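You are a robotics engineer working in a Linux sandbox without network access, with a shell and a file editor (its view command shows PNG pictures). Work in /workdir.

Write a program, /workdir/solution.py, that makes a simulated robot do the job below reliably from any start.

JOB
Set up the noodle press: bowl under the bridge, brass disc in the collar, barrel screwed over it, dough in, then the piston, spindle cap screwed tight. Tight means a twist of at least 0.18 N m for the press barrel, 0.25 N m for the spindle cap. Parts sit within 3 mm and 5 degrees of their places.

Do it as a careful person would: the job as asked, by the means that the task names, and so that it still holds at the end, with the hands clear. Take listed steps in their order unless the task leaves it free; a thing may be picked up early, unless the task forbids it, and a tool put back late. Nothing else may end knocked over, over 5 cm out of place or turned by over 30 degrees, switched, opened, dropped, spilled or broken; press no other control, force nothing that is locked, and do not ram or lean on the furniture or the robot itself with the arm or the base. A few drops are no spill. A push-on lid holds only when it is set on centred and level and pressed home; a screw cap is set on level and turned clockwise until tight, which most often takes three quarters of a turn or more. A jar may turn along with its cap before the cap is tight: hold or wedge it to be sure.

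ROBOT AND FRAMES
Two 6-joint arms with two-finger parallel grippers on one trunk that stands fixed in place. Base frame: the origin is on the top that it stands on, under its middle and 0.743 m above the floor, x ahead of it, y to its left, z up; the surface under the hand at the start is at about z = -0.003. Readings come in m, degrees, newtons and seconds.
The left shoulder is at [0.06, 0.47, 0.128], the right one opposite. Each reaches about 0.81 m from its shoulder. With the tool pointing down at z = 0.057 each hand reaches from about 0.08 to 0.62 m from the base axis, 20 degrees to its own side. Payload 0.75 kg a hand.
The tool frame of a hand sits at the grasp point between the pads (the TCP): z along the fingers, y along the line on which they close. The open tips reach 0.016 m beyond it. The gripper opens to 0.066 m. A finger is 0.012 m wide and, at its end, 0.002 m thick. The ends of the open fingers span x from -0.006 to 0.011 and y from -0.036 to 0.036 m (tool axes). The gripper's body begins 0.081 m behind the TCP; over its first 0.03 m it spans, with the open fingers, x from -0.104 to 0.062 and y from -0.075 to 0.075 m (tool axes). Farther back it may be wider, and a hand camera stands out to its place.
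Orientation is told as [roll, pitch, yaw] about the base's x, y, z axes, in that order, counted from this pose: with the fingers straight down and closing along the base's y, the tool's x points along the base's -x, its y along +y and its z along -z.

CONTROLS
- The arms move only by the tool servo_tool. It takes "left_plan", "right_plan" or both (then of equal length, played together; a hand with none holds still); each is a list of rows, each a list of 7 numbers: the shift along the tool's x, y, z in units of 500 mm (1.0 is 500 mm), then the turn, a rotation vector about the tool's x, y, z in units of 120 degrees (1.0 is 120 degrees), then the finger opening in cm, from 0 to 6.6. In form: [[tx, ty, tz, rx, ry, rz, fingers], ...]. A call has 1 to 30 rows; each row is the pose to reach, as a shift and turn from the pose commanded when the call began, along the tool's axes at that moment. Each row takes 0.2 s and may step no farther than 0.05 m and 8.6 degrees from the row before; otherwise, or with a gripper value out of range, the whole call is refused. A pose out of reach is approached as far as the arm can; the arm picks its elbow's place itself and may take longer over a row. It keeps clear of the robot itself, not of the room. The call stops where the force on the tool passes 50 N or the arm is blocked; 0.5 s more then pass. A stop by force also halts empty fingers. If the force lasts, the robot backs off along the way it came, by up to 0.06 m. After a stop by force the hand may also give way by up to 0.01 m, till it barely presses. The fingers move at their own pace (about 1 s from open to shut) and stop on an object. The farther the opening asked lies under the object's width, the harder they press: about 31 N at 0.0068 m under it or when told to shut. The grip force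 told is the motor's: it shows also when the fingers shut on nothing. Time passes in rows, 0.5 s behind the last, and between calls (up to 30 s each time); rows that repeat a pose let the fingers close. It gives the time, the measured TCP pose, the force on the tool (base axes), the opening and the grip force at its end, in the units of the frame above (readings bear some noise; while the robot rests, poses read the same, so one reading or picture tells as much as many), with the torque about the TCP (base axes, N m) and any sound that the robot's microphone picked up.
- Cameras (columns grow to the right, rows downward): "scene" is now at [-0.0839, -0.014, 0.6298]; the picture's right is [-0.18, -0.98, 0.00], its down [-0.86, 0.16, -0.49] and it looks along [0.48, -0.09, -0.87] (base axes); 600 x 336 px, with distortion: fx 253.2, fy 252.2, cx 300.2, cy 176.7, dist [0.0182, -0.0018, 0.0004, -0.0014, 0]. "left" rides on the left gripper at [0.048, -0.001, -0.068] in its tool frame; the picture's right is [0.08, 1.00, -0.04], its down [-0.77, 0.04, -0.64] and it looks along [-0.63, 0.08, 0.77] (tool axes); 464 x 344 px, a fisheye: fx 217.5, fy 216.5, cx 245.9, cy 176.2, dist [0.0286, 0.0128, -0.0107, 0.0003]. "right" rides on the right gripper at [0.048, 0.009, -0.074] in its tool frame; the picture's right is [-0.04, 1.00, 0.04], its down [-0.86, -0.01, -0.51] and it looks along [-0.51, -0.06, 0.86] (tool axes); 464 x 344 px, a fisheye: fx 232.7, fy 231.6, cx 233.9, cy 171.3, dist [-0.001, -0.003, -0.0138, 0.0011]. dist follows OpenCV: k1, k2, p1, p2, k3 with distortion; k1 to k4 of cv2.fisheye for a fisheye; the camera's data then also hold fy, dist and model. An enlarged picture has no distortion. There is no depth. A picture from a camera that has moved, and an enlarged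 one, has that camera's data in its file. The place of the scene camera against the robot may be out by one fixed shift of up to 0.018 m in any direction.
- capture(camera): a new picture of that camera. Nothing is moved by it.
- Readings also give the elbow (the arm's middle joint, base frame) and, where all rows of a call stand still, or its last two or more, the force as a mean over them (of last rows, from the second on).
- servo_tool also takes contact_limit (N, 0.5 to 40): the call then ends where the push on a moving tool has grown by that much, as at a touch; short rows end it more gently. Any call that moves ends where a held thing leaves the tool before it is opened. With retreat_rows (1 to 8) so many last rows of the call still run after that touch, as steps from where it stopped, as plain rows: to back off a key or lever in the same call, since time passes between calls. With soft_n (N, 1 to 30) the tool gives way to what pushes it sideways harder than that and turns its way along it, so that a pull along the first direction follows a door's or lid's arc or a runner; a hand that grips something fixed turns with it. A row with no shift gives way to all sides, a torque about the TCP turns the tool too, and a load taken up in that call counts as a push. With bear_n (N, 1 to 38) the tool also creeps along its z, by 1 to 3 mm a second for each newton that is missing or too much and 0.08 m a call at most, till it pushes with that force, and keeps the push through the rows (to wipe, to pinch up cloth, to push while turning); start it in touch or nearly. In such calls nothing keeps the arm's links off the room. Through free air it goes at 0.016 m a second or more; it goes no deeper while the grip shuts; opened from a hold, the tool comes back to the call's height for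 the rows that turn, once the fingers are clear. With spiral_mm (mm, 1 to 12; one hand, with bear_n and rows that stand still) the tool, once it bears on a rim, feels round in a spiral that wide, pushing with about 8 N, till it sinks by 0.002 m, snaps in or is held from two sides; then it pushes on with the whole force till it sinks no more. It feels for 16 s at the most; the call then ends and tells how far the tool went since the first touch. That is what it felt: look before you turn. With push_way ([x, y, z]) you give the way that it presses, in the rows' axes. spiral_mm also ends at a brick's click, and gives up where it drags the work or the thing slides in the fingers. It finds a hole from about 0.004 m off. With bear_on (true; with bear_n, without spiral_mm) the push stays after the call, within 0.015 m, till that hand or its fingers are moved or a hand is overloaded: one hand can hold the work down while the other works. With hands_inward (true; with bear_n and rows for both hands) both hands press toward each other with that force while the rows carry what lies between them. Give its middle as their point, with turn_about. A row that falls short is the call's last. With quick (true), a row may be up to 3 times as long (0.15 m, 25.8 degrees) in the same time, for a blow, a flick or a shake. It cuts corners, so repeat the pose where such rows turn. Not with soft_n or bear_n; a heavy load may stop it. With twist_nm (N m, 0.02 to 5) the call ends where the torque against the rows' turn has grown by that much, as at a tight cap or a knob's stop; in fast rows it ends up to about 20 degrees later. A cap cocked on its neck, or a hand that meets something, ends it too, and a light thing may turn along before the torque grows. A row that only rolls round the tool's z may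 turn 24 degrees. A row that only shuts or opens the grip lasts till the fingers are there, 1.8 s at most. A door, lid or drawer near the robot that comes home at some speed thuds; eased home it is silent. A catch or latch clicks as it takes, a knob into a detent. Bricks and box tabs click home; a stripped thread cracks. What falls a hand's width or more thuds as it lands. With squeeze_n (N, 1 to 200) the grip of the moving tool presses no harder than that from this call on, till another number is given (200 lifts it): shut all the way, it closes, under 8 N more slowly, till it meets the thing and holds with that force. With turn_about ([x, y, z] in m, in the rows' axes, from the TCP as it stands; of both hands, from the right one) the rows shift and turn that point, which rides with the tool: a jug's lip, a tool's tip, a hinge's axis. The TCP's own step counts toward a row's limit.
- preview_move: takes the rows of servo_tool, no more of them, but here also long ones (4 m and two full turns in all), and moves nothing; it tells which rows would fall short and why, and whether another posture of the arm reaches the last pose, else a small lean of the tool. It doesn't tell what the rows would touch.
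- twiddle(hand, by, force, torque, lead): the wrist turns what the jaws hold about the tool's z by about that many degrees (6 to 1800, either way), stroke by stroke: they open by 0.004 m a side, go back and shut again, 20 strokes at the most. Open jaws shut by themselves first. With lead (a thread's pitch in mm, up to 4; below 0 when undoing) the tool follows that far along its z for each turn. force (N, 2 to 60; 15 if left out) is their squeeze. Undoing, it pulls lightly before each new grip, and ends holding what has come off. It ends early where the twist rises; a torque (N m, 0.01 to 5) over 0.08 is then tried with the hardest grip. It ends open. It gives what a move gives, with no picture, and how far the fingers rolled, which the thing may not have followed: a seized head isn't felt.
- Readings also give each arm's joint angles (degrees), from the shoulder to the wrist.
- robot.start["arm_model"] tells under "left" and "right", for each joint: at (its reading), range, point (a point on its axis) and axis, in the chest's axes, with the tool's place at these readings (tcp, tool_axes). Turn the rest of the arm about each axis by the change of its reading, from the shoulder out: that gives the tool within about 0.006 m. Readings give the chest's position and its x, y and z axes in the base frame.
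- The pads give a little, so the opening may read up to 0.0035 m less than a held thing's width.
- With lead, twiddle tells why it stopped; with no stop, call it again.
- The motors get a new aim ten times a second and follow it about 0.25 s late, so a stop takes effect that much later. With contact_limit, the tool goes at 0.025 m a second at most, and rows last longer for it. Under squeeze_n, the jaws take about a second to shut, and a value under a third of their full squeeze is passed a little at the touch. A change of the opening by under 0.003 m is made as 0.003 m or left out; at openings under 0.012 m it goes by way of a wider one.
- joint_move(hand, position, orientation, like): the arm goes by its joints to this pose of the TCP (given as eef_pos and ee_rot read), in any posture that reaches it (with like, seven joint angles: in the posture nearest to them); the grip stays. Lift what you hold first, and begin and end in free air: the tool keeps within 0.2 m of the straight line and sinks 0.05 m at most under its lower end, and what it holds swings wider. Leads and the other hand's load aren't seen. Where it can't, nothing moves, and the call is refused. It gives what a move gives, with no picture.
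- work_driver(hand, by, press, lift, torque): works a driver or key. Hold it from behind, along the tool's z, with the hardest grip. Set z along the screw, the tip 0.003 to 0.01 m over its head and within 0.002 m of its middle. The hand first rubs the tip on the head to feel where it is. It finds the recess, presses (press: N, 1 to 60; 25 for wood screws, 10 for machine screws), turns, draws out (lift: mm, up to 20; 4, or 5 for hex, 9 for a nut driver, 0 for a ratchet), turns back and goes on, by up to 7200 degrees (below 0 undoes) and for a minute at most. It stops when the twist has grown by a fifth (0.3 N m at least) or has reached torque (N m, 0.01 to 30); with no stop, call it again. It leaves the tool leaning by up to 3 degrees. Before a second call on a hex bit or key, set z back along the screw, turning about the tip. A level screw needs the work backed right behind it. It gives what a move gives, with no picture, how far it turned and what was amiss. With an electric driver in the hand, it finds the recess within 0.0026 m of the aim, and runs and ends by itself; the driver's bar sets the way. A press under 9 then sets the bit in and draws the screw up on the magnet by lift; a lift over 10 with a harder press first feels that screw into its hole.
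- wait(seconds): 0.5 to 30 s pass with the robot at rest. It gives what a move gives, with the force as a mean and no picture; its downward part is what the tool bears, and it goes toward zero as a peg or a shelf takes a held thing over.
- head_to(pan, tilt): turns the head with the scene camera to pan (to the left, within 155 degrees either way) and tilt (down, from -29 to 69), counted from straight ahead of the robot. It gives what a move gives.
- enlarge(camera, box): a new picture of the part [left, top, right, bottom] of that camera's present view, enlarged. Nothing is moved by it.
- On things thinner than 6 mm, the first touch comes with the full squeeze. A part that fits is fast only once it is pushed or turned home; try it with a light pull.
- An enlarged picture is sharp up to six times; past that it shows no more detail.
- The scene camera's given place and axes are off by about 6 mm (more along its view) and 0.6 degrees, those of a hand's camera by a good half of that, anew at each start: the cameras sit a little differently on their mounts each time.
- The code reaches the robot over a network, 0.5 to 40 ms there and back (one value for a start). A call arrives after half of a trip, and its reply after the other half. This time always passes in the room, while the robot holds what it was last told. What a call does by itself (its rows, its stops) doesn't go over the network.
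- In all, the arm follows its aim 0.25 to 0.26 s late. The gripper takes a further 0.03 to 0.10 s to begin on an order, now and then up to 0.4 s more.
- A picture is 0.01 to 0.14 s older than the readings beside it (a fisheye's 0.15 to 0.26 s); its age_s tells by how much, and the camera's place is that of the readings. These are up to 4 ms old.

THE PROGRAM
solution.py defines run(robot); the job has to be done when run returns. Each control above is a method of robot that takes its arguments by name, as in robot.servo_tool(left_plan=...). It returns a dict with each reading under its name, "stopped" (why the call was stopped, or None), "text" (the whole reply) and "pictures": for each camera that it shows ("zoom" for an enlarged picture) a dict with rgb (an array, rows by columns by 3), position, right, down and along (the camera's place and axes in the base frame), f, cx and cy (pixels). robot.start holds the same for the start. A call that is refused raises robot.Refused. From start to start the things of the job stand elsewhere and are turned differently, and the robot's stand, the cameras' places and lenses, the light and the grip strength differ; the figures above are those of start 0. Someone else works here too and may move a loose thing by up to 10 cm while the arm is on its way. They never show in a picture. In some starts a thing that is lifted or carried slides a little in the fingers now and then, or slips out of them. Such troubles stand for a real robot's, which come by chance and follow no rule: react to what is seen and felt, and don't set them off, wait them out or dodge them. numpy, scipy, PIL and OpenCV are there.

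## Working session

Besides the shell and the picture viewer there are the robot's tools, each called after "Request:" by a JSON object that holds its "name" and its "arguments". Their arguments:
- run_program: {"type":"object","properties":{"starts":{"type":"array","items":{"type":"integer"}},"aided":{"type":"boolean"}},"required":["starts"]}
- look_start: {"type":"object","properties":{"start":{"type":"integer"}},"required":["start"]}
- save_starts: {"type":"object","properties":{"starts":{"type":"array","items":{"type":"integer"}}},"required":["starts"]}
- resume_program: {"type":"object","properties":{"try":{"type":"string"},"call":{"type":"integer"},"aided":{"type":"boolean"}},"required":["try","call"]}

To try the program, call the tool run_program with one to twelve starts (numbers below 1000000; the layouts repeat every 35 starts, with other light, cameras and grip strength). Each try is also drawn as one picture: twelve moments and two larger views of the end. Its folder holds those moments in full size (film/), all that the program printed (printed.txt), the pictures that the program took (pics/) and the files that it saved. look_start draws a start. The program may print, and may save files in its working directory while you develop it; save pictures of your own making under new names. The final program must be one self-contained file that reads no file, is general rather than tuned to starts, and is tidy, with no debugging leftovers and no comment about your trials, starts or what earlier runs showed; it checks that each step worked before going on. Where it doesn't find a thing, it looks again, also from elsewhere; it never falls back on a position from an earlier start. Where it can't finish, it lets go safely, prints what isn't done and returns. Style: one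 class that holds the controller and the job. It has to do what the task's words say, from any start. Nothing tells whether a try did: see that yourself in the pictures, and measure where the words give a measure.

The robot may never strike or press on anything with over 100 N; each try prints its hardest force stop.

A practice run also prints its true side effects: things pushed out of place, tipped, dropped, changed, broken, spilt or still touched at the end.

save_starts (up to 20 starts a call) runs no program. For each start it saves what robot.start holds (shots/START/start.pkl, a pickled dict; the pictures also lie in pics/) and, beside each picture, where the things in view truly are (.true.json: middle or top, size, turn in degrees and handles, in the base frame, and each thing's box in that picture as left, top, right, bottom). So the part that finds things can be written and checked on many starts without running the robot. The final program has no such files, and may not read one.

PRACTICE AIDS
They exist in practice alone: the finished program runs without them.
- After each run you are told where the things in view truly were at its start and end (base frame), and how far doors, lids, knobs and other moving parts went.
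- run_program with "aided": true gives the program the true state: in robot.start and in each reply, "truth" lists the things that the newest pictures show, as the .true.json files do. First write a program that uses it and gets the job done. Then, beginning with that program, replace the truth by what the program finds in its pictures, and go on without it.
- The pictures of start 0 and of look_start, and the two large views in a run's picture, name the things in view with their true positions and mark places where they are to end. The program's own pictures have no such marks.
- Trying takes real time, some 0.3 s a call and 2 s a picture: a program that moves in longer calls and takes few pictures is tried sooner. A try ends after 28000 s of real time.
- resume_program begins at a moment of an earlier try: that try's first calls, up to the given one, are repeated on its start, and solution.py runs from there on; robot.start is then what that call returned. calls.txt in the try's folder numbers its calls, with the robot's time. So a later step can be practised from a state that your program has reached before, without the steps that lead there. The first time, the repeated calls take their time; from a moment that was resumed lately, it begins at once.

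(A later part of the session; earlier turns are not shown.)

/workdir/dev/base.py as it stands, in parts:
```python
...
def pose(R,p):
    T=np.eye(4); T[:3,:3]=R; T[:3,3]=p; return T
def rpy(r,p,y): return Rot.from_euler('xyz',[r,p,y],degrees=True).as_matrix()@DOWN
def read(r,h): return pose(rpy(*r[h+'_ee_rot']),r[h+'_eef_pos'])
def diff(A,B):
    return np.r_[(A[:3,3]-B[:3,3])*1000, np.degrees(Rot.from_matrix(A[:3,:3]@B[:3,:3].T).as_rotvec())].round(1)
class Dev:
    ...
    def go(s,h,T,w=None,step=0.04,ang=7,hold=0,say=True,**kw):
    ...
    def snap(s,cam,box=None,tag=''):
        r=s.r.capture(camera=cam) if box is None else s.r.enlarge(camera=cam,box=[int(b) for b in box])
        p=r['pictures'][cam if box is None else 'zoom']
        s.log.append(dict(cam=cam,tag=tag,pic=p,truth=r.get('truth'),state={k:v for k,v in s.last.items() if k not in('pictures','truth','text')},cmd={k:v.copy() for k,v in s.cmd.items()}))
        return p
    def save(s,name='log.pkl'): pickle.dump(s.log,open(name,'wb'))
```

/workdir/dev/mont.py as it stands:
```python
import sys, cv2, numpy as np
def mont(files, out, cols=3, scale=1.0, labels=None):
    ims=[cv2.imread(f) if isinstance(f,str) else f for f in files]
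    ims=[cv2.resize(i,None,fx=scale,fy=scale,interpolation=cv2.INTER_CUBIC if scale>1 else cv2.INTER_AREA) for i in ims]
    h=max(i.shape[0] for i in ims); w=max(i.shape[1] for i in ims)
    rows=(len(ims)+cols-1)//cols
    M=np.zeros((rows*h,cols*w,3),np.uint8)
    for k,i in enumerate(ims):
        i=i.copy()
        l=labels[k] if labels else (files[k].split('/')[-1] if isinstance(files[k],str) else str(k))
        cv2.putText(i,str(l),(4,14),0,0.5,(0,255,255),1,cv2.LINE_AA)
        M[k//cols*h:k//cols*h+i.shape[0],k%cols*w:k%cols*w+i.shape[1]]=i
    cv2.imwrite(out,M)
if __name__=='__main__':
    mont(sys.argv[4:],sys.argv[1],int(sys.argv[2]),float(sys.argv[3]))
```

```bash
cd /workdir; cat $(ls -d runs/* | tail -1)/printed.txt | sed 's/right t//; s/  */ /g; s/ w 0.0.*None//'
```

```text
 1.1 err [-0.8 0.6 6.9 0.2 -0.4 0.3] F [0.6, 1.4, 3.7] q [64.3, 14.6, 0.0, 78.6, -0.2, 86.4, 64.0] 0.6s
time: 1.1
left_eef_pos: [0.3282, 0.1301, 0.2741]
left_ee_rot: [0.6, 0.5, -0.3]
left_contact_force: [3.8, -5.7, 3.2]
left_ft_torque: [0.18, 0.09, 0.05]
left_width: 0.0661
left_grip_force: 0.1
left_joint angles: [51.7, 17.3, 0.0, 57.8, 0.0, 105.7, 51.4]
left_elbow: [0.1502, 0.355, 0.3969]
right_eef_pos: [0.2492, -0.0794, 0.1869]
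right_ee_rot: [0.2, -0.4, 0.3]
right_contact_force: [0.6, 1.4, 3.7]
right_ft_torque: [-0.14, 0.13, 0.01]
right_width: 0.0661
right_grip_force: 0.0
right_joint angles: [64.3, 14.6, 0.0, 78.6, -0.2, 86.4, 64.0]
right_elbow: [0.118, -0.35, 0.403]
right joints allow a turn about the tool's z of: [110.0, -240.0]
chest position: [-0.0001, 0.0002, 0.1281]
chest axes: [[1.0, 0.0, 0.0], [0.0, 1.0, 0.0], [0.0, 0.0, 1.0]]
head pan, tilt: [-10.4, 60.8] dict_keys(['stopped', 'text', 'time', 'left_eef_pos', 'left_ee_rot', 'left_contact_force', 'left_ft_torque', 'left_width', 'left_grip_force', 'left_joint angles', 'left_elbow', 'right_eef_pos', 'right_ee_rot', 'right_contact_force', 'right_ft_torque', 'right_width', 'right_grip_force', 'right_joint angles', 'right_elbow', "right joints allow a turn about the tool's z of", 'chest position', 'chest axes', 'head pan, tilt', 'truth', 'pictures']) dict_keys([])
[-0.6 0.6 6.7 0.2 -0.4 0.3]
[-0.6 0.6 6.7 0.2 -0.4 0.3]
axis 0
 6.9 err [-2.7 1.1 5.5 0.1 -0.4 0.3] F [0.5, 0.1, 3.4] q [64.3, 14.8, 0.0, 78.6, -0.2, 86.3, 64.0] 0.5s
 7.6 err [-2.5 0.3 3.8 -0. -0.3 0. ] F [-1.3, -2.3, 0.8] q [64.0, 15.0, 0.0, 78.6, -0.2, 86.3, 63.9] 0.3s
 8.4 err [-2.5 -0.7 3.7 -0. -0.3 0. ] F [-1.9, -2.8, 0.7] q [63.7, 15.0, 0.0, 78.6, -0.2, 86.3, 63.6] 0.3s
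 9.1 err [-2.5 -1.5 2. -0.3 -0.2 0.1] F [-3.0, -5.0, -0.9] q [63.4, 15.2, 0.0, 78.6, -0.2, 86.3, 63.3] 0.3s
 9.8 err [-2.9 -1.1 1.1 -0.3 -0.2 0.1] F [-4.9, -7.5, -3.6] q [63.2, 15.5, 0.0, 78.4, -0.2, 86.3, 63.1] 0.3s
 10.6 err [-2.3 -0.4 1.1 -0.3 -0.2 0.1] F [-4.3, -7.0, -1.9] q [63.0, 15.8, 0.0, 78.0, -0.2, 86.4, 62.9] 0.3s
 11.3 err [-0.1 -0.2 1.1 -0.3 -0.2 0.1] F [-3.8, -4.9, -2.2] q [63.0, 15.8, 0.0, 77.9, -0.2, 86.4, 62.9] 0.3s
 12.0 err [ 1.6 -0. 1.1 -0.3 -0.2 0.1] F [0.6, 0.1, -0.2] q [63.0, 15.8, 0.0, 77.9, -0.2, 86.4, 62.9] 0.5s
 13.0 err [ 1.9 0.5 0.6 -0.3 -0.2 0.1] F [3.1, 4.4, 2.7] q [63.2, 15.8, 0.0, 78.0, -0.2, 86.4, 63.1] 0.4s
 13.7 err [ 1.9 0.6 -1.2 -0.5 -0.1 0.1] F [2.6, 6.3, 2.4] q [63.5, 15.8, 0.0, 78.4, -0.2, 86.3, 63.4] 0.3s
 14.4 err [ 1.8 1.4 -2.9 -0.5 -0.1 0.1] F [4.7, 7.0, 2.7] q [63.8, 15.8, 0.0, 78.7, -0.2, 85.9, 63.6] 0.3s
 15.2 err [ 2.1 0.9 -5.1 -0.7 -0. 0.1] F [4.3, 9.1, 2.2] q [64.0, 15.8, 0.0, 79.1, -0.2, 85.8, 63.9] 0.3s
 15.9 err [ 2.1 0.8 -5.5 -0.8 0.1 0.1] F [4.4, 9.1, 2.6] q [64.2, 15.6, 0.0, 79.4, -0.2, 85.7, 64.1] 0.3s
 16.6 err [ 2. 1.4 -5.9 -0.8 0.1 0.1] F [4.5, 9.4, 2.8] q [64.5, 15.6, 0.0, 79.5, -0.2, 85.6, 64.4] 0.3s
 17.4 err [ 2. 1.4 -6. -0.8 -0. 0.1] F [4.7, 10.3, 2.1] q [64.7, 15.4, 0.0, 79.9, -0.2, 85.4, 64.6] 0.5s
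 18.1 err [ 1.5 1.7 -6.2 -0.8 -0. 0.1] F [4.9, 8.5, 1.9] q [65.0, 15.3, 0.0, 80.1, -0.2, 85.4, 64.9] 0.3s
 18.8 err [ 1.4 1.5 -6.1 -0.8 -0. 0.1] F [5.1, 10.1, 2.0] q [65.3, 15.0, 0.0, 80.5, -0.2, 85.2, 65.1] 0.4s
 19.7 err [ 1.5 2.1 -5.7 -0.7 -0. 0.1] F [4.5, 8.8, 1.0] q [65.5, 14.9, 0.0, 80.5, -0.2, 85.2, 65.4] 0.4s
 20.4 err [-0.9 1.7 -5.7 -0.8 -0. 0.1] F [2.5, 7.7, 0.5] q [65.5, 14.8, 0.0, 80.7, -0.2, 85.2, 65.4] 0.3s
 21.1 err [-1.6 0.8 -5.6 -0.8 -0. 0.1] F [2.5, 5.2, -0.3] q [65.3, 14.8, 0.0, 80.7, -0.2, 85.2, 65.3] 0.3s
 21.9 err [-2.6 0.2 -5.7 -0.8 -0. 0.1] F [0.7, 1.4, -2.6] q [65.2, 14.8, 0.0, 80.7, -0.2, 85.2, 65.1] 0.3s
 22.6 err [-2. -0.9 -5.6 -0.8 -0. 0.1] F [0.4, 0.0, -1.6] q [64.8, 14.8, 0.0, 80.7, -0.2, 85.2, 64.7] 0.5s
 23.3 err [-2. -0.4 -3.4 -0.5 -0.1 -0. ] F [-2.3, -5.1, -3.3] q [64.6, 14.8, 0.0, 80.2, -0.2, 85.4, 64.5] 0.3s
 24.1 err [-2.3 -1.1 -3.2 -0.5 -0.1 -0. ] F [-2.9, -4.8, -4.0] q [64.4, 14.8, 0.0, 80.2, -0.2, 85.4, 64.3] 0.3s
axis 1
 24.8 err [-1.8 -1.7 -1. -0.1 -0.3 -0. ] F [-2.5, -6.2, -3.6] q [64.4, 14.8, 0.0, 79.8, -0.2, 85.4, 64.3] 0.3s
 25.5 err [-0.7 -1.9 1. 0.1 -0.4 0. ] F [-3.5, -7.6, -3.7] q [64.4, 15.0, 0.0, 79.1, -0.2, 85.7, 64.3] 0.3s
 26.2 err [ 0.2 -2. 1.1 0.1 -0.3 0. ] F [-4.0, -7.3, -3.5] q [64.4, 15.5, 0.0, 78.4, -0.2, 85.9, 64.3] 0.3s
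 27.0 err [-0.5 -2.1 1.1 0.1 -0.3 0. ] F [-4.1, -7.3, -3.4] q [64.5, 15.8, 0.0, 78.0, -0.2, 86.0, 64.4] 0.3s
 27.7 err [ 0. -2.6 0. 0. -0.3 0.1] F [-3.2, -8.7, -2.7] q [64.6, 16.2, 0.0, 77.6, -0.2, 86.1, 64.5] 0.5s
 28.4 err [-0.6 -2.5 0.9 0. -0.3 0.1] F [-4.1, -8.4, -3.0] q [64.8, 16.5, 0.0, 77.0, -0.2, 86.4, 64.6] 0.3s
 29.2 err [-0.5 -0.2 0.8 0. -0.3 0.1] F [-1.7, -3.6, -1.3] q [64.8, 16.5, 0.0, 76.9, -0.2, 86.4, 64.6] 0.3s
 29.9 err [-0.5 1.8 0.8 0. -0.3 0.1] F [1.0, 4.0, 1.5] q [64.8, 16.5, 0.0, 76.9, -0.2, 86.4, 64.6] 0.3s
 30.6 err [-1.1 2.4 -1.5 -0.3 -0.2 0.1] F [3.9, 6.3, 2.9] q [64.8, 16.5, 0.0, 77.4, -0.2, 86.3, 64.6] 0.3s
 31.4 err [-1. 2.7 -4.8 -0.7 -0. 0.1] F [5.1, 10.1, 1.3] q [64.6, 16.5, 0.0, 78.0, -0.2, 86.1, 64.5] 0.3s
 32.1 err [-0.6 2.4 -5.6 -0.8 0.1 0. ] F [3.9, 9.8, 2.6] q [64.5, 16.2, 0.0, 78.6, -0.2, 85.9, 64.4] 0.3s
 32.9 err [-0.6 3. -5.7 -0.8 0.1 0. ] F [4.6, 9.9, 1.7] q [64.4, 16.0, 0.0, 79.0, -0.2, 85.8, 64.3] 0.5s
 33.7 err [ 0.1 3.2 -5.5 -0.8 0.1 0.1] F [4.8, 10.3, 3.0] q [64.2, 15.7, 0.0, 79.5, -0.2, 85.6, 64.2] 0.3s
 34.4 err [ 0.1 2.7 -5.1 -0.7 0. 0. ] F [4.2, 9.6, 1.7] q [64.0, 15.2, 0.0, 79.9, -0.2, 85.5, 64.0] 0.3s
 35.1 err [-0.5 2.7 -5.1 -0.7 -0. 0.1] F [4.1, 9.5, 2.7] q [64.0, 14.8, 0.0, 80.5, -0.2, 85.3, 63.9] 0.3s
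 35.9 err [-0.6 2.4 -4.8 -0.8 0.1 0.1] F [4.4, 8.5, 2.3] q [63.9, 14.4, 0.0, 81.1, -0.2, 85.2, 63.8] 0.3s
 36.6 err [ 0.1 3.1 -4.7 -0.8 0.1 0.1] F [4.4, 9.4, 2.9] q [63.7, 14.3, 0.0, 81.3, -0.2, 85.2, 63.6] 0.3s
 37.3 err [ 0.5 2.8 -4.8 -0.7 0.1 0.1] F [4.6, 9.2, 2.6] q [63.5, 13.8, 0.0, 81.9, -0.2, 84.9, 63.5] 0.3s
 38.1 err [ 0.4 0.6 -5.2 -0.8 0.1 0.1] F [2.9, 5.1, -0.2] q [63.5, 13.8, 0.0, 82.0, -0.2, 84.9, 63.5] 0.5s
 38.8 err [ 0.4 -1.4 -5.2 -0.8 0.1 0.1] F [-1.9, -3.1, -5.0] q [63.5, 13.8, 0.0, 82.0, -0.2, 84.9, 63.5] 0.3s
 39.5 err [ 1.1 -1.8 -2.6 -0.4 -0.1 0.1] F [-2.4, -6.1, -3.6] q [63.6, 13.8, 0.0, 81.5, -0.2, 85.0, 63.5] 0.3s
 40.2 err [ 0.7 -2. 0.1 0. -0.3 0.1] F [-2.8, -7.7, -3.4] q [63.7, 13.8, 0.0, 81.0, -0.2, 85.1, 63.6] 0.3s
 41.0 err [ 0.3 -2.1 0. 0. -0.3 0.1] F [-4.3, -6.8, -3.6] q [63.9, 14.1, 0.0, 80.7, -0.2, 85.1, 63.8] 0.3s
 41.7 err [ 0.2 -2.3 0.7 -0. -0.3 0. ] F [-3.3, -8.8, -2.9] q [64.0, 14.4, 0.0, 80.1, -0.2, 85.4, 63.9] 0.3s
axis 2
 42.5 err [-0.4 -1.9 -0.3 -0. -0.3 0. ] F [-3.6, -7.4, -3.2] q [64.1, 14.4, 0.0, 79.9, -0.2, 85.6, 64.0] 0.3s
 43.2 err [-0.6 -1.6 0.1 -0. -0.3 0. ] F [-3.1, -7.7, -3.8] q [64.1, 14.4, 0.0, 79.4, -0.2, 86.0, 64.0] 0.5s
 43.9 err [-0.4 -1.8 0.2 -0. -0.3 0. ] F [-4.0, -7.3, -3.6] q [64.1, 14.4, 0.0, 79.0, -0.2, 86.4, 64.0] 0.3s
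 44.6 err [-0.5 -1.3 0. -0. -0.3 0. ] F [-3.5, -7.7, -3.8] q [64.1, 14.4, 0.0, 78.7, -0.2, 86.8, 64.0] 0.3s
 45.4 err [-0.3 -1.3 0.1 0.1 -0.4 0. ] F [-3.7, -7.6, -4.1] q [64.1, 14.4, 0.0, 78.3, -0.2, 87.1, 64.0] 0.3s
 46.1 err [-0.6 -1.7 -1.5 -0.1 -0.3 -0. ] F [-4.0, -6.8, -3.2] q [64.1, 14.4, 0.0, 78.1, -0.2, 87.4, 64.0] 0.3s
 46.8 err [-0.6 -1.7 0.6 -0.1 -0.3 -0. ] F [-3.7, -7.2, -3.9] q [64.1, 14.4, 0.0, 78.1, -0.2, 87.4, 64.0] 0.3s
 47.6 err [-0.4 -1.2 2.6 0.1 -0.3 0. ] F [-1.3, -3.2, 1.2] q [64.1, 14.4, 0.0, 78.1, -0.2, 87.3, 64.0] 0.3s
 48.3 err [ 0. -0.1 4.4 0.3 -0.4 0. ] F [-1.5, -1.8, 1.5] q [64.1, 14.5, 0.0, 78.1, -0.2, 87.0, 64.0] 0.5s
 49.0 err [ 0.6 0.3 4.2 0.4 -0.5 0. ] F [0.7, 1.5, 2.8] q [64.1, 14.5, 0.0, 78.5, -0.2, 86.5, 64.0] 0.3s
 49.8 err [ 0.6 0.4 5. 0.5 -0.6 0. ] F [0.7, 1.3, 2.8] q [64.1, 14.5, 0.0, 78.7, -0.2, 86.1, 64.0] 0.3s
 50.5 err [ 0.5 0.3 5.1 0.5 -0.5 0. ] F [1.4, 2.0, 3.6] q [64.1, 14.5, 0.0, 79.1, -0.2, 85.8, 64.0] 0.3s
 51.2 err [ 0.7 0.8 6.2 0.6 -0.6 0. ] F [1.0, 0.8, 3.4] q [64.1, 14.5, 0.0, 79.3, -0.2, 85.5, 64.0] 0.3s
 52.0 err [ 0.4 0.4 6.1 0.5 -0.6 0. ] F [0.4, 1.3, 3.8] q [64.1, 14.5, 0.0, 79.7, -0.2, 85.1, 64.0] 0.3s
 52.7 err [ 0.5 0.6 6.5 0.6 -0.6 0. ] F [1.3, 0.6, 3.8] q [64.1, 14.5, 0.0, 79.9, -0.2, 84.8, 64.0] 0.3s
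 53.5 err [ 0.8 1. 6.4 0.5 -0.6 0.1] F [0.9, 0.6, 3.3] q [64.1, 14.6, 0.0, 80.2, -0.2, 84.5, 64.0] 0.5s
 54.3 err [ 0.6 0.9 6.9 0.6 -0.6 0.1] F [-0.1, 1.4, 3.2] q [64.1, 14.6, 0.0, 80.5, -0.2, 84.1, 64.0] 0.3s
 55.0 err [ 0.3 0.2 5.3 0.5 -0.6 0.1] F [1.3, 2.1, 3.3] q [64.1, 14.6, 0.0, 81.2, -0.2, 83.5, 64.0] 0.3s
 55.7 err [ 0.2 -0. 3.2 0.4 -0.5 0.1] F [-0.9, -4.6, -0.4] q [64.1, 14.6, 0.0, 81.2, -0.2, 83.6, 64.0] 0.3s
 56.5 err [ 0. -1. 1.1 0.1 -0.4 0.1] F [-3.2, -5.6, -2.8] q [64.1, 14.6, 0.0, 81.2, -0.2, 83.9, 64.0] 0.3s
 57.2 err [-0.7 -2. -0.7 -0.2 -0.2 0.1] F [-3.1, -5.1, -3.1] q [64.1, 14.6, 0.0, 81.2, -0.2, 84.3, 64.0] 0.3s
 57.9 err [-0.6 -2.1 -2. -0.2 -0.2 0.1] F [-2.9, -6.3, -3.6] q [64.1, 14.6, 0.0, 81.0, -0.2, 84.5, 64.0] 0.3s
 58.6 err [-0.9 -2.4 -2.5 -0.3 -0.2 0.1] F [-2.7, -5.8, -3.2] q [64.1, 14.6, 0.0, 80.7, -0.2, 84.9, 64.0] 0.5s
 59.4 err [-0.4 -1.3 -1.1 -0.1 -0.3 -0. ] F [-2.9, -6.6, -3.5] q [64.1, 14.6, 0.0, 80.1, -0.2, 85.3, 64.0] 0.3s
```

```bash
cd /workdir; cat dev/base.py > solution.py; cat >> solution.py <<'E'
def run(robot):
    d=Dev(robot)
    def zoom(cam,box):
        p=d.snap(cam,box); print(cam,box,{k:(v if k!='rgb' else v.shape) for k,v in p.items()})
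    d.go('right',pose(rpy(0,0,0),[0.33,-0.12,0.15]))
    d.go('left',pose(rpy(0,0,0),[0.33,0.2,0.25]))
    d.go('left',pose(rpy(0,-55,-90),[0.33,0.12,0.2]))
    zoom('left',[60,40,400,300])
    zoom('left',[0,0,464,344])
    zoom('left',[0,0,116,86])
    d.go('right',pose(rpy(0,0,90),[0.33,-0.12,0.15]))
    zoom('left',[60,40,400,300])
    d.go('right',pose(rpy(0,0,63),[0.39,-0.171,0.06]))
    d.snap('right')
    zoom('right',[116,40,348,212])
    d.save()
E
```

```text
(no output)
```

Request:
{"name": "run_program", "arguments": {"starts": [35], "aided": true}}

```text
start 35: the program ran to its end; ended at 10 s after 11 calls; force stops 0; side effects: none; picture: runs/006_start35/film.png
truly, at the start (base frame, m): noodle press stand middle [0.188, -0.08, 0.051], turned 43.0 degrees; blue-rimmed bowl middle [0.157, -0.283, 0.028], turned 125.0 degrees; press bridge middle [0.39, -0.171, 0.015], turned 63.0 degrees; brass noodle disc middle [0.457, 0.087, 0.014], turned -85.0 degrees; rice dough roll middle [0.359, 0.248, 0.027], turned 150.0 degrees; green piston middle [0.505, 0.23, 0.018], turned 15.0 degrees; press barrel middle [0.245, 0.125, 0.032], turned 83.0 degrees; spindle cap middle [0.272, 0.307, 0.017], turned -93.0 degrees; blue board middle [0.308, -0.058, 0.002], turned 80.0 degrees; slotted steel disc middle [0.419, 0.003, 0.014], turned 80.0 degrees
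truly, at the end (base frame, m): noodle press stand middle [0.188, -0.08, 0.051], turned 43.0 degrees; blue-rimmed bowl middle [0.157, -0.283, 0.028], turned 125.0 degrees; press bridge middle [0.356, -0.124, 0.015], turned 60.0 degrees; brass noodle disc middle [0.457, 0.087, 0.014], turned -85.0 degrees; rice dough roll middle [0.359, 0.248, 0.027], turned 150.0 degrees; green piston middle [0.505, 0.23, 0.018], turned 15.0 degrees; press barrel middle [0.245, 0.125, 0.032], turned 83.0 degrees; spindle cap middle [0.272, 0.307, 0.017], turned -93.0 degrees; blue board middle [0.308, -0.058, 0.002], turned 80.0 degrees; slotted steel disc middle [0.419, 0.003, 0.014], turned 80.0 degrees
right t 0.9 err [ 0.4  0.4  6.3  0.2 -0.3 -0.1] F [1.0, 1.5, 3.2] q [52.4, 17.0, 0.0, 81.0, 0.0, 81.7, 52.5] w 0.066 None 0.5s
left t 1.9 err [ 2.3  0.  -3.4  0.2  0.2  0.3] F [6.2, -5.5, 2.4] q [44.7, 5.0, 0.0, 80.3, 0.1, 95.0, 45.0] w 0.066 None 0.4s
left t 5.4 err [-0.2  0.3  4.7 -0.1 -0.9 -0.1] F [-0.5, -0.2, 0.8] q [34.8, -2.3, 0.0, 113.9, 61.9, 49.3, -90.7] w 0.066 None 1.3s
left [60, 40, 400, 300] {'position': array([0.3319, 0.2048, 0.2052]), 'right': array([ 0.9993,  0.0233, -0.0286]), 'down': array([0.0268, 0.0754, 0.9968]), 'along': array([ 0.0254, -0.9969,  0.0747]), 'f': 225.5, 'cx': 205.1, 'cy': 236.2, 'age_s': 0.188, 'rgb': (464, 464, 3)}
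left [0, 0, 464, 344] {'position': array([0.3318, 0.2048, 0.2052]), 'right': array([ 0.9993,  0.0233, -0.0291]), 'down': array([0.0272, 0.0758, 0.9967]), 'along': array([ 0.0254, -0.9968,  0.0751]), 'f': 108.2, 'cx': 231.8, 'cy': 231.8, 'age_s': 0.184, 'rgb': (464, 464, 3)}
left [0, 0, 116, 86] {'position': array([0.3318, 0.2047, 0.2052]), 'right': array([ 0.9993,  0.0234, -0.0295]), 'down': array([0.0277, 0.0761, 0.9967]), 'along': array([ 0.0255, -0.9968,  0.0754]), 'f': 266.7, 'cx': 571.7, 'cy': 571.7, 'age_s': 0.191, 'rgb': (464, 464, 3)}
right t 8.7 err [ 0.3  0.3  3.7  0.3 -0.2 -0.1] F [0.5, 1.7, 2.1] q [52.4, 17.0, 0.0, 81.5, 0.0, 81.2, -37.5] w 0.066 None 1.2s
left [60, 40, 400, 300] {'position': array([0.3318, 0.2047, 0.2052]), 'right': array([ 0.9993,  0.0235, -0.0302]), 'down': array([0.0283, 0.0767, 0.9966]), 'along': array([ 0.0258, -0.9968,  0.0759]), 'f': 225.5, 'cx': 205.1, 'cy': 236.2, 'age_s': 0.171, 'rgb': (464, 464, 3)}
right t 10.0 err [ 0.   1.3  7.6  0.6 -0.4  0.4] F [0.7, 0.6, 2.9] q [42.2, 22.0, 0.0, 90.8, 0.1, 66.5, -21.2] w 0.066 None 0.7s
right [116, 40, 348, 212] {'position': array([ 0.3604, -0.2182,  0.1385]), 'right': array([-0.8677,  0.497 , -0.0025]), 'down': array([0.3868, 0.6784, 0.6246]), 'along': array([ 0.3121,  0.5411, -0.7809]), 'f': 381.6, 'cx': 235.5, 'cy': 349.4, 'age_s': 0.204, 'rgb': (464, 464, 3)}
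```

```bash
cd /workdir; R=$(ls -d runs/* | tail -1); python3 dev/mont.py view/a.png 3 1.3 $(ls $R/pics/*.png | tail -n +4)
```

```text
(no output)
```

View /workdir/view/a.png

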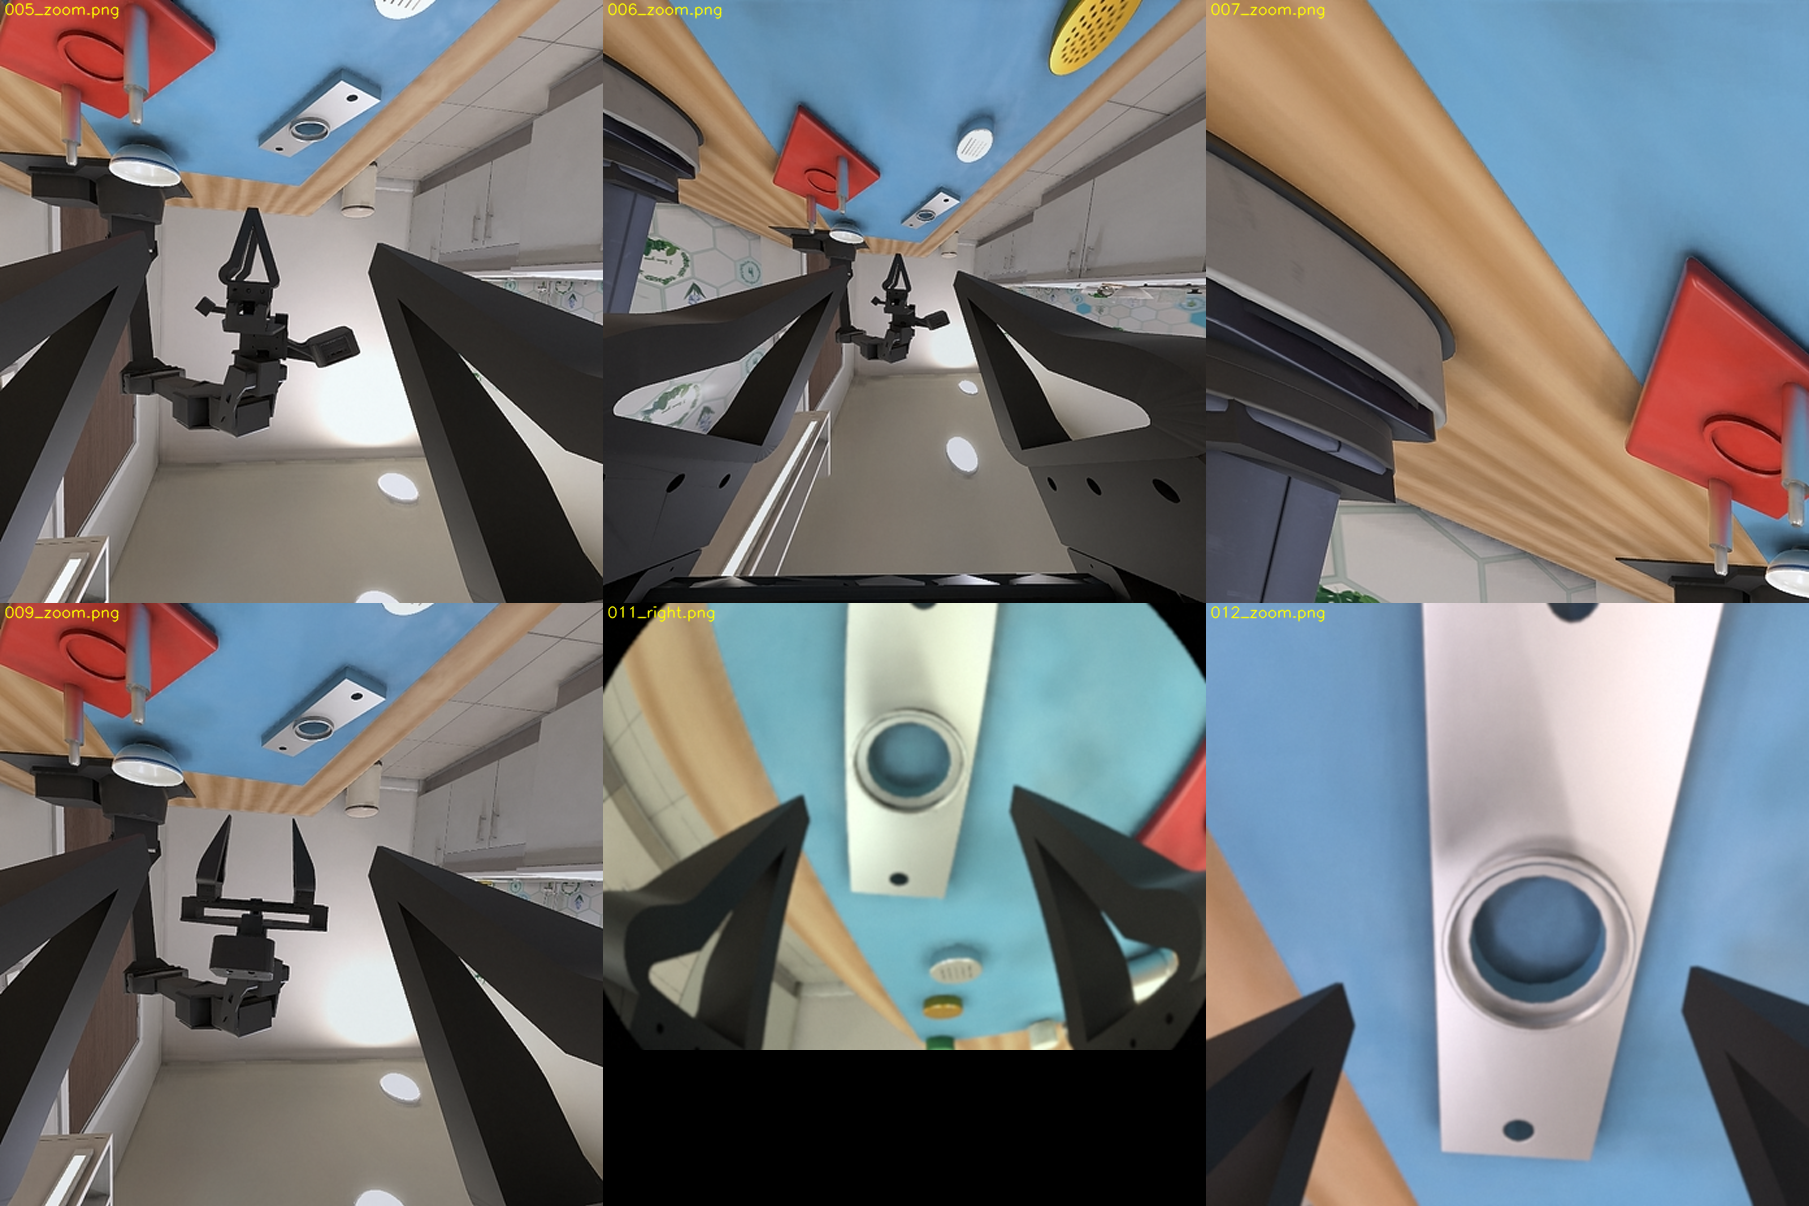

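```bash
cd /workdir
python3 - <<'E'
import json,os,numpy as np
np.set_printoptions(suppress=True,precision=2,linewidth=200)
S=sorted(int(s) for s in os.listdir('shots'))
names=['noodle press stand','blue-rimmed bowl','press bridge','brass noodle disc','rice dough roll','green piston','press barrel','spindle cap']
A=[]
for s in S:
    t={o['name']:o for o in json.load(open(f'shots/{s}/pics/000_scene.true.json'))['things']}
    A.append(np.concatenate([t[n]['size'] for n in names])*1000)
A=np.array(A); m=A.mean(0)
for i in range(10):
    sc=A@m/(m@m); m=sc@A/(sc@sc)
k=170/m[6]; m*=k; sc/=k
for n,v in zip(names,m.reshape(-1,3)): print(n,v)
print(dict(zip(S,sc.round(4).tolist()))); print(np.abs(A-np.outer(sc,m)).max(0))
import pickle
from scipy.spatial.transform import Rotation as Rot
for s in S[:34:3]:
    d=pickle.load(open(f'shots/{s}/start.pkl','rb')); P=d['pictures']; o=[]
    for h in('left','right'):
        R=Rot.from_euler('xyz',d[h+'_ee_rot'],degrees=True).as_matrix()@np.diag([-1,1,-1]); p=P[h]
        o+=[(R.T@(p['position']-d[h+'_eef_pos'])*1000).round(),R.T@p['along'],p['f'],p['rgb'].shape[:2]]
    print(s,P['scene']['position']*1000,P['scene']['f'],d['head pan, tilt'],*o)
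E
cat dev/base.py > solution.py; cat >> solution.py <<'E'
def proj(p,X):
    d=np.atleast_2d(X)-p['position']; c=np.c_[d@p['right'],d@p['down'],d@p['along']]
    if p.get('model')=='fisheye':
        r=np.hypot(c[:,0],c[:,1]); th=np.arctan2(r,c[:,2]); k=p['dist']; td=th*(1+k[0]*th**2+k[1]*th**4+k[2]*th**6+k[3]*th**8)
        xy=c[:,:2]*(td/r)[:,None]
    else: xy=c[:,:2]/c[:,2:]
    return xy*p['f']+[p['cx'],p['cy']]
def run(robot):
    d=Dev(robot)
    sh={'left':np.array([.06,.47]),'right':np.array([.06,-.47])}
    park={'left':pose(rpy(0,0,-10),[0.36,0.42,0.25]),'right':pose(rpy(0,0,10),[0.36,-0.42,0.25])}
    for h in park: d.go(h,park[h],say=False)
    T={t['name']:t for t in robot.start['truth']}
    def shot(cam,n):
        p=d.snap(cam,tag='full')
        for t in d.log[-1]['truth']: T[t['name']]=t
        t=T[n]; c=np.array(t['centre']); u=proj(p,c)[0]; hw=(max(t['size'])*0.6+0.012)*p['f']/np.linalg.norm(c-p['position'])
        if cam=='scene': hw*=1.3
        H,W=p['rgb'].shape[:2]
        d.snap(cam,[max(0,u[0]-hw),max(0,u[1]-hw),min(W,u[0]+hw),min(H,u[1]+hw)],tag=n)
    names=[n for n in T if n not in('blue board','slotted steel disc') and 'size' in T[n]]
    for n in names: shot('scene',n)
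    for n in names:
        c=np.array(T[n]['centre']); h='left' if c[1]>0 else 'right'
        v=c[:2]-sh[h]; az=np.degrees(np.arctan2(v[1],v[0])); dist=0.05+max(T[n]['size'])*0.4
        for tilt,a in [(0,0),(0,120),(0,-120),(-30,-70),(-40,0),(-30,70),(25,0)]:
            R=rpy(0,tilt,az+a)
            P=pose(R,c-R[:,2]*dist+[0,0,0.01])
            Q=d.cmd[h].copy(); Q[2,3]=max(Q[2,3],0.15); d.go(h,Q,say=False)
            Q=P.copy(); Q[2,3]=max(Q[2,3]+0.01,0.15); d.go(h,Q,say=False)
            r=d.go(h,P,hold=2,say=False); 
            if np.abs(diff(read(r,h),P)).max()>12: print(n,tilt,a,r['text'][-300:],r['stopped']); d.cmd[h]=read(r,h)
            shot(h,n)
        Q=d.cmd[h].copy(); Q[2,3]=0.2; d.go(h,Q,say=False); d.go(h,park[h],say=False)
    d.save()
E
```

```text
noodle press stand [183.56 119.84  90.85]
blue-rimmed bowl [106.33 103.57  43.25]
press bridge [170.    56.02  17.51]
brass noodle disc [43.49 43.49 14.51]
rice dough roll [40.55 40.55 42.52]
green piston [43.87 43.87 23.19]
press barrel [57.02 55.58 86.97]
spindle cap [ 81.18  57.02 104.45]
{0: 0.964, 1: 0.9687, 2: 0.9666, 3: 1.0101, 5: 1.0223, 6: 1.0239, 7: 0.97, 8: 0.9764, 9: 1.0113, 10: 0.9849, 11: 0.9588, 12: 1.0244, 13: 0.9588, 14: 1.0223, 15: 1.0223, 16: 0.9654, 17: 1.0322, 18: 0.9849, 19: 1.0244, 20: 1.0126, 21: 0.9648, 22: 0.9935, 23: 1.0244, 24: 0.9929, 25: 0.9976, 27: 1.0265, 28: 1.0171, 29: 1.0244, 30: 0.9952, 31: 0.9968, 32: 1.0322, 33: 1.0113, 34: 1.0244, 39: 0.9826}
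[0.57 0.52 0.48 0.59 0.54 0.51 0.54 0.5  0.46 0.52 0.52 0.47 0.49 0.49 0.51 0.51 0.51 0.51 0.47 0.47 0.64 0.46 0.47 0.63]
0 [-83.9 -14.  629.8] 253.2 [-10.4, 60.8] [ 47.  -0. -69.] [-0.63  0.08  0.77] 217.5 (344, 464) [ 48.   9. -75.] [-0.51 -0.06  0.86] 232.7 (344, 464)
3 [-74.2  29.5 643.8] 220.5 [18.9, 51.3] [ 50.   3. -74.] [-0.53  0.06  0.84] 247.5 (344, 464) [ 53.  -3. -71.] [-0.54  0.03  0.84] 223.8 (344, 464)
7 [-82.6   1.4 629.8] 246.4 [1.1, 60.8] [ 53.  -2. -72.] [-0.62  0.04  0.78] 251.1 (344, 464) [ 56.   6. -75.] [-0.54  0.    0.84] 238.9 (344, 464)
10 [-82.5 -22.2 632.8] 271.0 [-16.0, 58.6] [ 49.  -6. -70.] [-0.63 -0.01  0.78] 230.8 (344, 464) [ 51.  -3. -69.] [-0.63 -0.01  0.78] 251.7 (344, 464)
13 [-84.5  20.7 630.6] 268.5 [15.4, 60.2] [ 47.  -1. -73.] [-0.57  0.01  0.82] 224.9 (344, 464) [ 47.   8. -69.] [-0.56 -0.06  0.83] 235.1 (344, 464)
16 [-84.5   1.3 628.2] 277.2 [1.0, 62.0] [ 51.   1. -74.] [-0.53  0.02  0.85] 244.9 (344, 464) [ 56.  -2. -72.] [-0.62 -0.01  0.78] 227.7 (344, 464)
19 [-80.7  -3.4 631.7] 256.1 [-2.4, 59.4] [ 51.  -8. -72.] [-0.58 -0.    0.81] 244.4 (344, 464) [ 51.  -1. -70.] [-0.62 -0.02  0.78] 229.1 (344, 464)
22 [-86.   -8.5 627.3] 206.7 [-6.5, 62.7] [ 48.   1. -71.] [-0.59  0.04  0.81] 228.4 (344, 464) [ 49.   4. -70.] [-0.61  0.01  0.79] 230.0 (344, 464)
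25 [-69.8  -5.8 643.4] 217.4 [-3.7, 51.5] [ 54.   2. -71.] [-0.53  0.01  0.84] 227.0 (344, 464) [ 51.   4. -70.] [-0.57 -0.01  0.82] 236.9 (344, 464)
29 [-81.4  -2.6 631. ] 237.4 [-1.9, 59.9] [ 49.   3. -69.] [-0.6   0.05  0.79] 253.6 (344, 464) [ 56.  -1. -74.] [-0.57 -0.02  0.82] 247.1 (344, 464)
32 [-93.6  16.1 622.5] 252.0 [13.6, 66.5] [ 52.  -3. -70.] [-0.52  0.03  0.85] 235.8 (344, 464) [ 49.   4. -69.] [-0.64 -0.03  0.77] 245.7 (344, 464)
39 [-69.5  -8.2 644. ] 254.9 [-5.2, 51.2] [ 48.  -8. -70.] [-0.59  0.07  0.81] 245.7 (344, 464) [ 49.   4. -73.] [-0.63  0.03  0.77] 252.1 (344, 464)
```

Request:
{"name": "run_program", "arguments": {"starts": [10], "aided": true}}

```text
start 10: the program ran to its end; ended at 310 s after 314 calls; force stops 0; side effects: none; picture: runs/007_start10/film.png
truly, at the start (base frame, m): noodle press stand middle [0.25, -0.055, 0.051], turned 35.0 degrees; blue-rimmed bowl middle [0.18, -0.256, 0.028], turned -129.0 degrees; press bridge middle [0.474, -0.238, 0.015], turned 73.0 degrees; brass noodle disc middle [0.501, 0.065, 0.014], turned 137.0 degrees; rice dough roll middle [0.3, 0.254, 0.027], turned 168.0 degrees; green piston middle [0.394, -0.053, 0.018], turned -49.0 degrees; press barrel middle [0.38, 0.125, 0.032], turned 6.0 degrees; spindle cap middle [0.213, 0.187, 0.026], turned -23.0 degrees; blue board middle [0.336, -0.083, 0.002], turned 89.0 degrees; slotted steel disc middle [0.433, 0.0, 0.014], turned 89.0 degrees
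truly, at the end (base frame, m): noodle press stand middle [0.25, -0.055, 0.051], turned 35.0 degrees; blue-rimmed bowl middle [0.18, -0.256, 0.028], turned -129.0 degrees; press bridge middle [0.474, -0.238, 0.015], turned 73.0 degrees; brass noodle disc middle [0.501, 0.065, 0.014], turned 137.0 degrees; rice dough roll middle [0.3, 0.254, 0.027], turned 168.0 degrees; green piston middle [0.394, -0.053, 0.018], turned -49.0 degrees; press barrel middle [0.38, 0.125, 0.032], turned 6.0 degrees; spindle cap middle [0.212, 0.188, 0.026], turned -22.0 degrees; red gift box left inner wall middle [0.438, 0.661, -0.001], turned to -0.0 degrees (shut 90.0, open 0.0); red gift box left wall top middle [0.439, 0.693, -0.001], turned to -0.0 degrees (shut 90.0, open 0.0); blue board middle [0.336, -0.083, 0.002], turned 89.0 degrees
truly, parts that move: red gift box left inner wall turns from 90 (shut) to 0 (open) degrees: -0 at the start, -0 to -0 on the way, -0 at the end; red gift box left wall top turns from 90 (shut) to 0 (open) degrees: -0 at the start, -0 to -0 on the way, -0 at the end; red gift box left outer wall turns from 90 (shut) to 0 (open) degrees: -0 at the start, -0 to -0 on the way, -0 at the end; red gift box left front ear turns from 90 (shut) to 0 (open) degrees: -0 at the start, -0 to -0 on the way, -0 at the end; red gift box left back ear turns from 90 (shut) to 0 (open) degrees: 0 at the start, 0 to 0 on the way, 0 at the end; red gift box left lid wing turns from 90 (shut) to 0 (open) degrees: 0 at the start, 0 to 0 on the way, 0 at the end
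ow: [0.223, -0.265, 0.285]
right joints allow a turn about the tool's z of: [350.0, 0.0]
chest position: [0.0, 0.0001, 0.1281]
chest axes: [[1.0, 0.0, 0.0], [0.0, 1.0, 0.0], [0.0, 0.0, 1.0]]
head pan, tilt: [-16.0, 58.6] None
green piston 25 0 0.0
right_joint angles: [49.2, 58.0, 0.0, 20.3, 7.4, 106.1, -32.6]
right_elbow: [0.2472, -0.254, 0.237]
right joints allow a turn about the tool's z of: [200.0, -140.0]
chest position: [0.0, 0.0001, 0.1281]
chest axes: [[1.0, 0.0, 0.0], [0.0, 1.0, 0.0], [0.0, 0.0, 1.0]]
head pan, tilt: [-16.0, 58.6] None
press barrel 0 -120 orce: 0.0
right_joint angles: [8.3, -8.5, 0.0, 113.8, 0.7, 75.1, -1.6]
right_elbow: [0.0748, -0.468, 0.434]
left joints allow a turn about the tool's z of: [350.0, 0.0]
chest position: [0.0, 0.0001, 0.1281]
chest axes: [[1.0, 0.0, 0.0], [0.0, 1.0, 0.0], [0.0, 0.0, 1.0]]
head pan, tilt: [-16.0, 58.6] None
press barrel -30 -70 orce: 0.0
right_joint angles: [8.3, -8.5, 0.0, 113.8, 0.7, 75.1, -1.6]
right_elbow: [0.0748, -0.468, 0.434]
left joints allow a turn about the tool's z of: [350.0, 0.0]
chest position: [0.0, 0.0001, 0.1281]
chest axes: [[1.0, 0.0, 0.0], [0.0, 1.0, 0.0], [0.0, 0.0, 1.0]]
head pan, tilt: [-16.0, 58.6] None
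press barrel 25 0 e: 0.0
right_joint angles: [8.3, -8.5, 0.0, 113.8, 0.7, 75.1, -1.6]
right_elbow: [0.0748, -0.468, 0.434]
left joints allow a turn about the tool's z of: [180.0, -160.0]
chest position: [0.0, 0.0001, 0.1281]
chest axes: [[1.0, 0.0, 0.0], [0.0, 1.0, 0.0], [0.0, 0.0, 1.0]]
head pan, tilt: [-16.0, 58.6] None
spindle cap 0 0 e: 0.1
right_joint angles: [8.3, -8.5, 0.0, 113.8, 0.7, 75.1, -1.6]
right_elbow: [0.0748, -0.468, 0.434]
left joints allow a turn about the tool's z of: [170.0, -170.0]
chest position: [0.0, 0.0001, 0.1281]
chest axes: [[1.0, 0.0, 0.0], [0.0, 1.0, 0.0], [0.0, 0.0, 1.0]]
head pan, tilt: [-16.0, 58.6] None
spindle cap 0 -120 orce: 0.1
right_joint angles: [8.3, -8.5, 0.0, 113.8, 0.7, 75.1, -1.6]
right_elbow: [0.0748, -0.468, 0.434]
left joints allow a turn about the tool's z of: [350.0, 0.0]
chest position: [0.0, 0.0001, 0.1281]
chest axes: [[1.0, 0.0, 0.0], [0.0, 1.0, 0.0], [0.0, 0.0, 1.0]]
head pan, tilt: [-16.0, 58.6] None
spindle cap -30 -70 orce: 0.0
right_joint angles: [8.3, -8.5, 0.0, 113.8, 0.7, 75.1, -1.6]
right_elbow: [0.0748, -0.468, 0.434]
left joints allow a turn about the tool's z of: [350.0, 0.0]
chest position: [0.0, 0.0001, 0.1281]
chest axes: [[1.0, 0.0, 0.0], [0.0, 1.0, 0.0], [0.0, 0.0, 1.0]]
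head pan, tilt: [-16.0, 58.6] None
```

```bash
cd /workdir; ls runs/007_start10 | head; python3 - <<'E'
import sys; sys.path.insert(0,'dev')
from mont import *; import pickle
L=pickle.load(open('runs/007_start10/log.pkl','rb'))
for out,names in (('a',['noodle press stand','blue-rimmed bowl','press bridge']),('b',['press barrel','spindle cap'])):
    I=[i for n in names for i in [i for i,l in enumerate(L) if l['tag']==n and l['cam']!='scene'][(3 if out=='a' else 0):]]
    mont([L[i]['pic']['rgb'][...,::-1] for i in I],f'view/{out}.png',4,1,I)
E
```

```text
calls.txt
film
film.png
log.pkl
pics
printed.txt
solution.py
```

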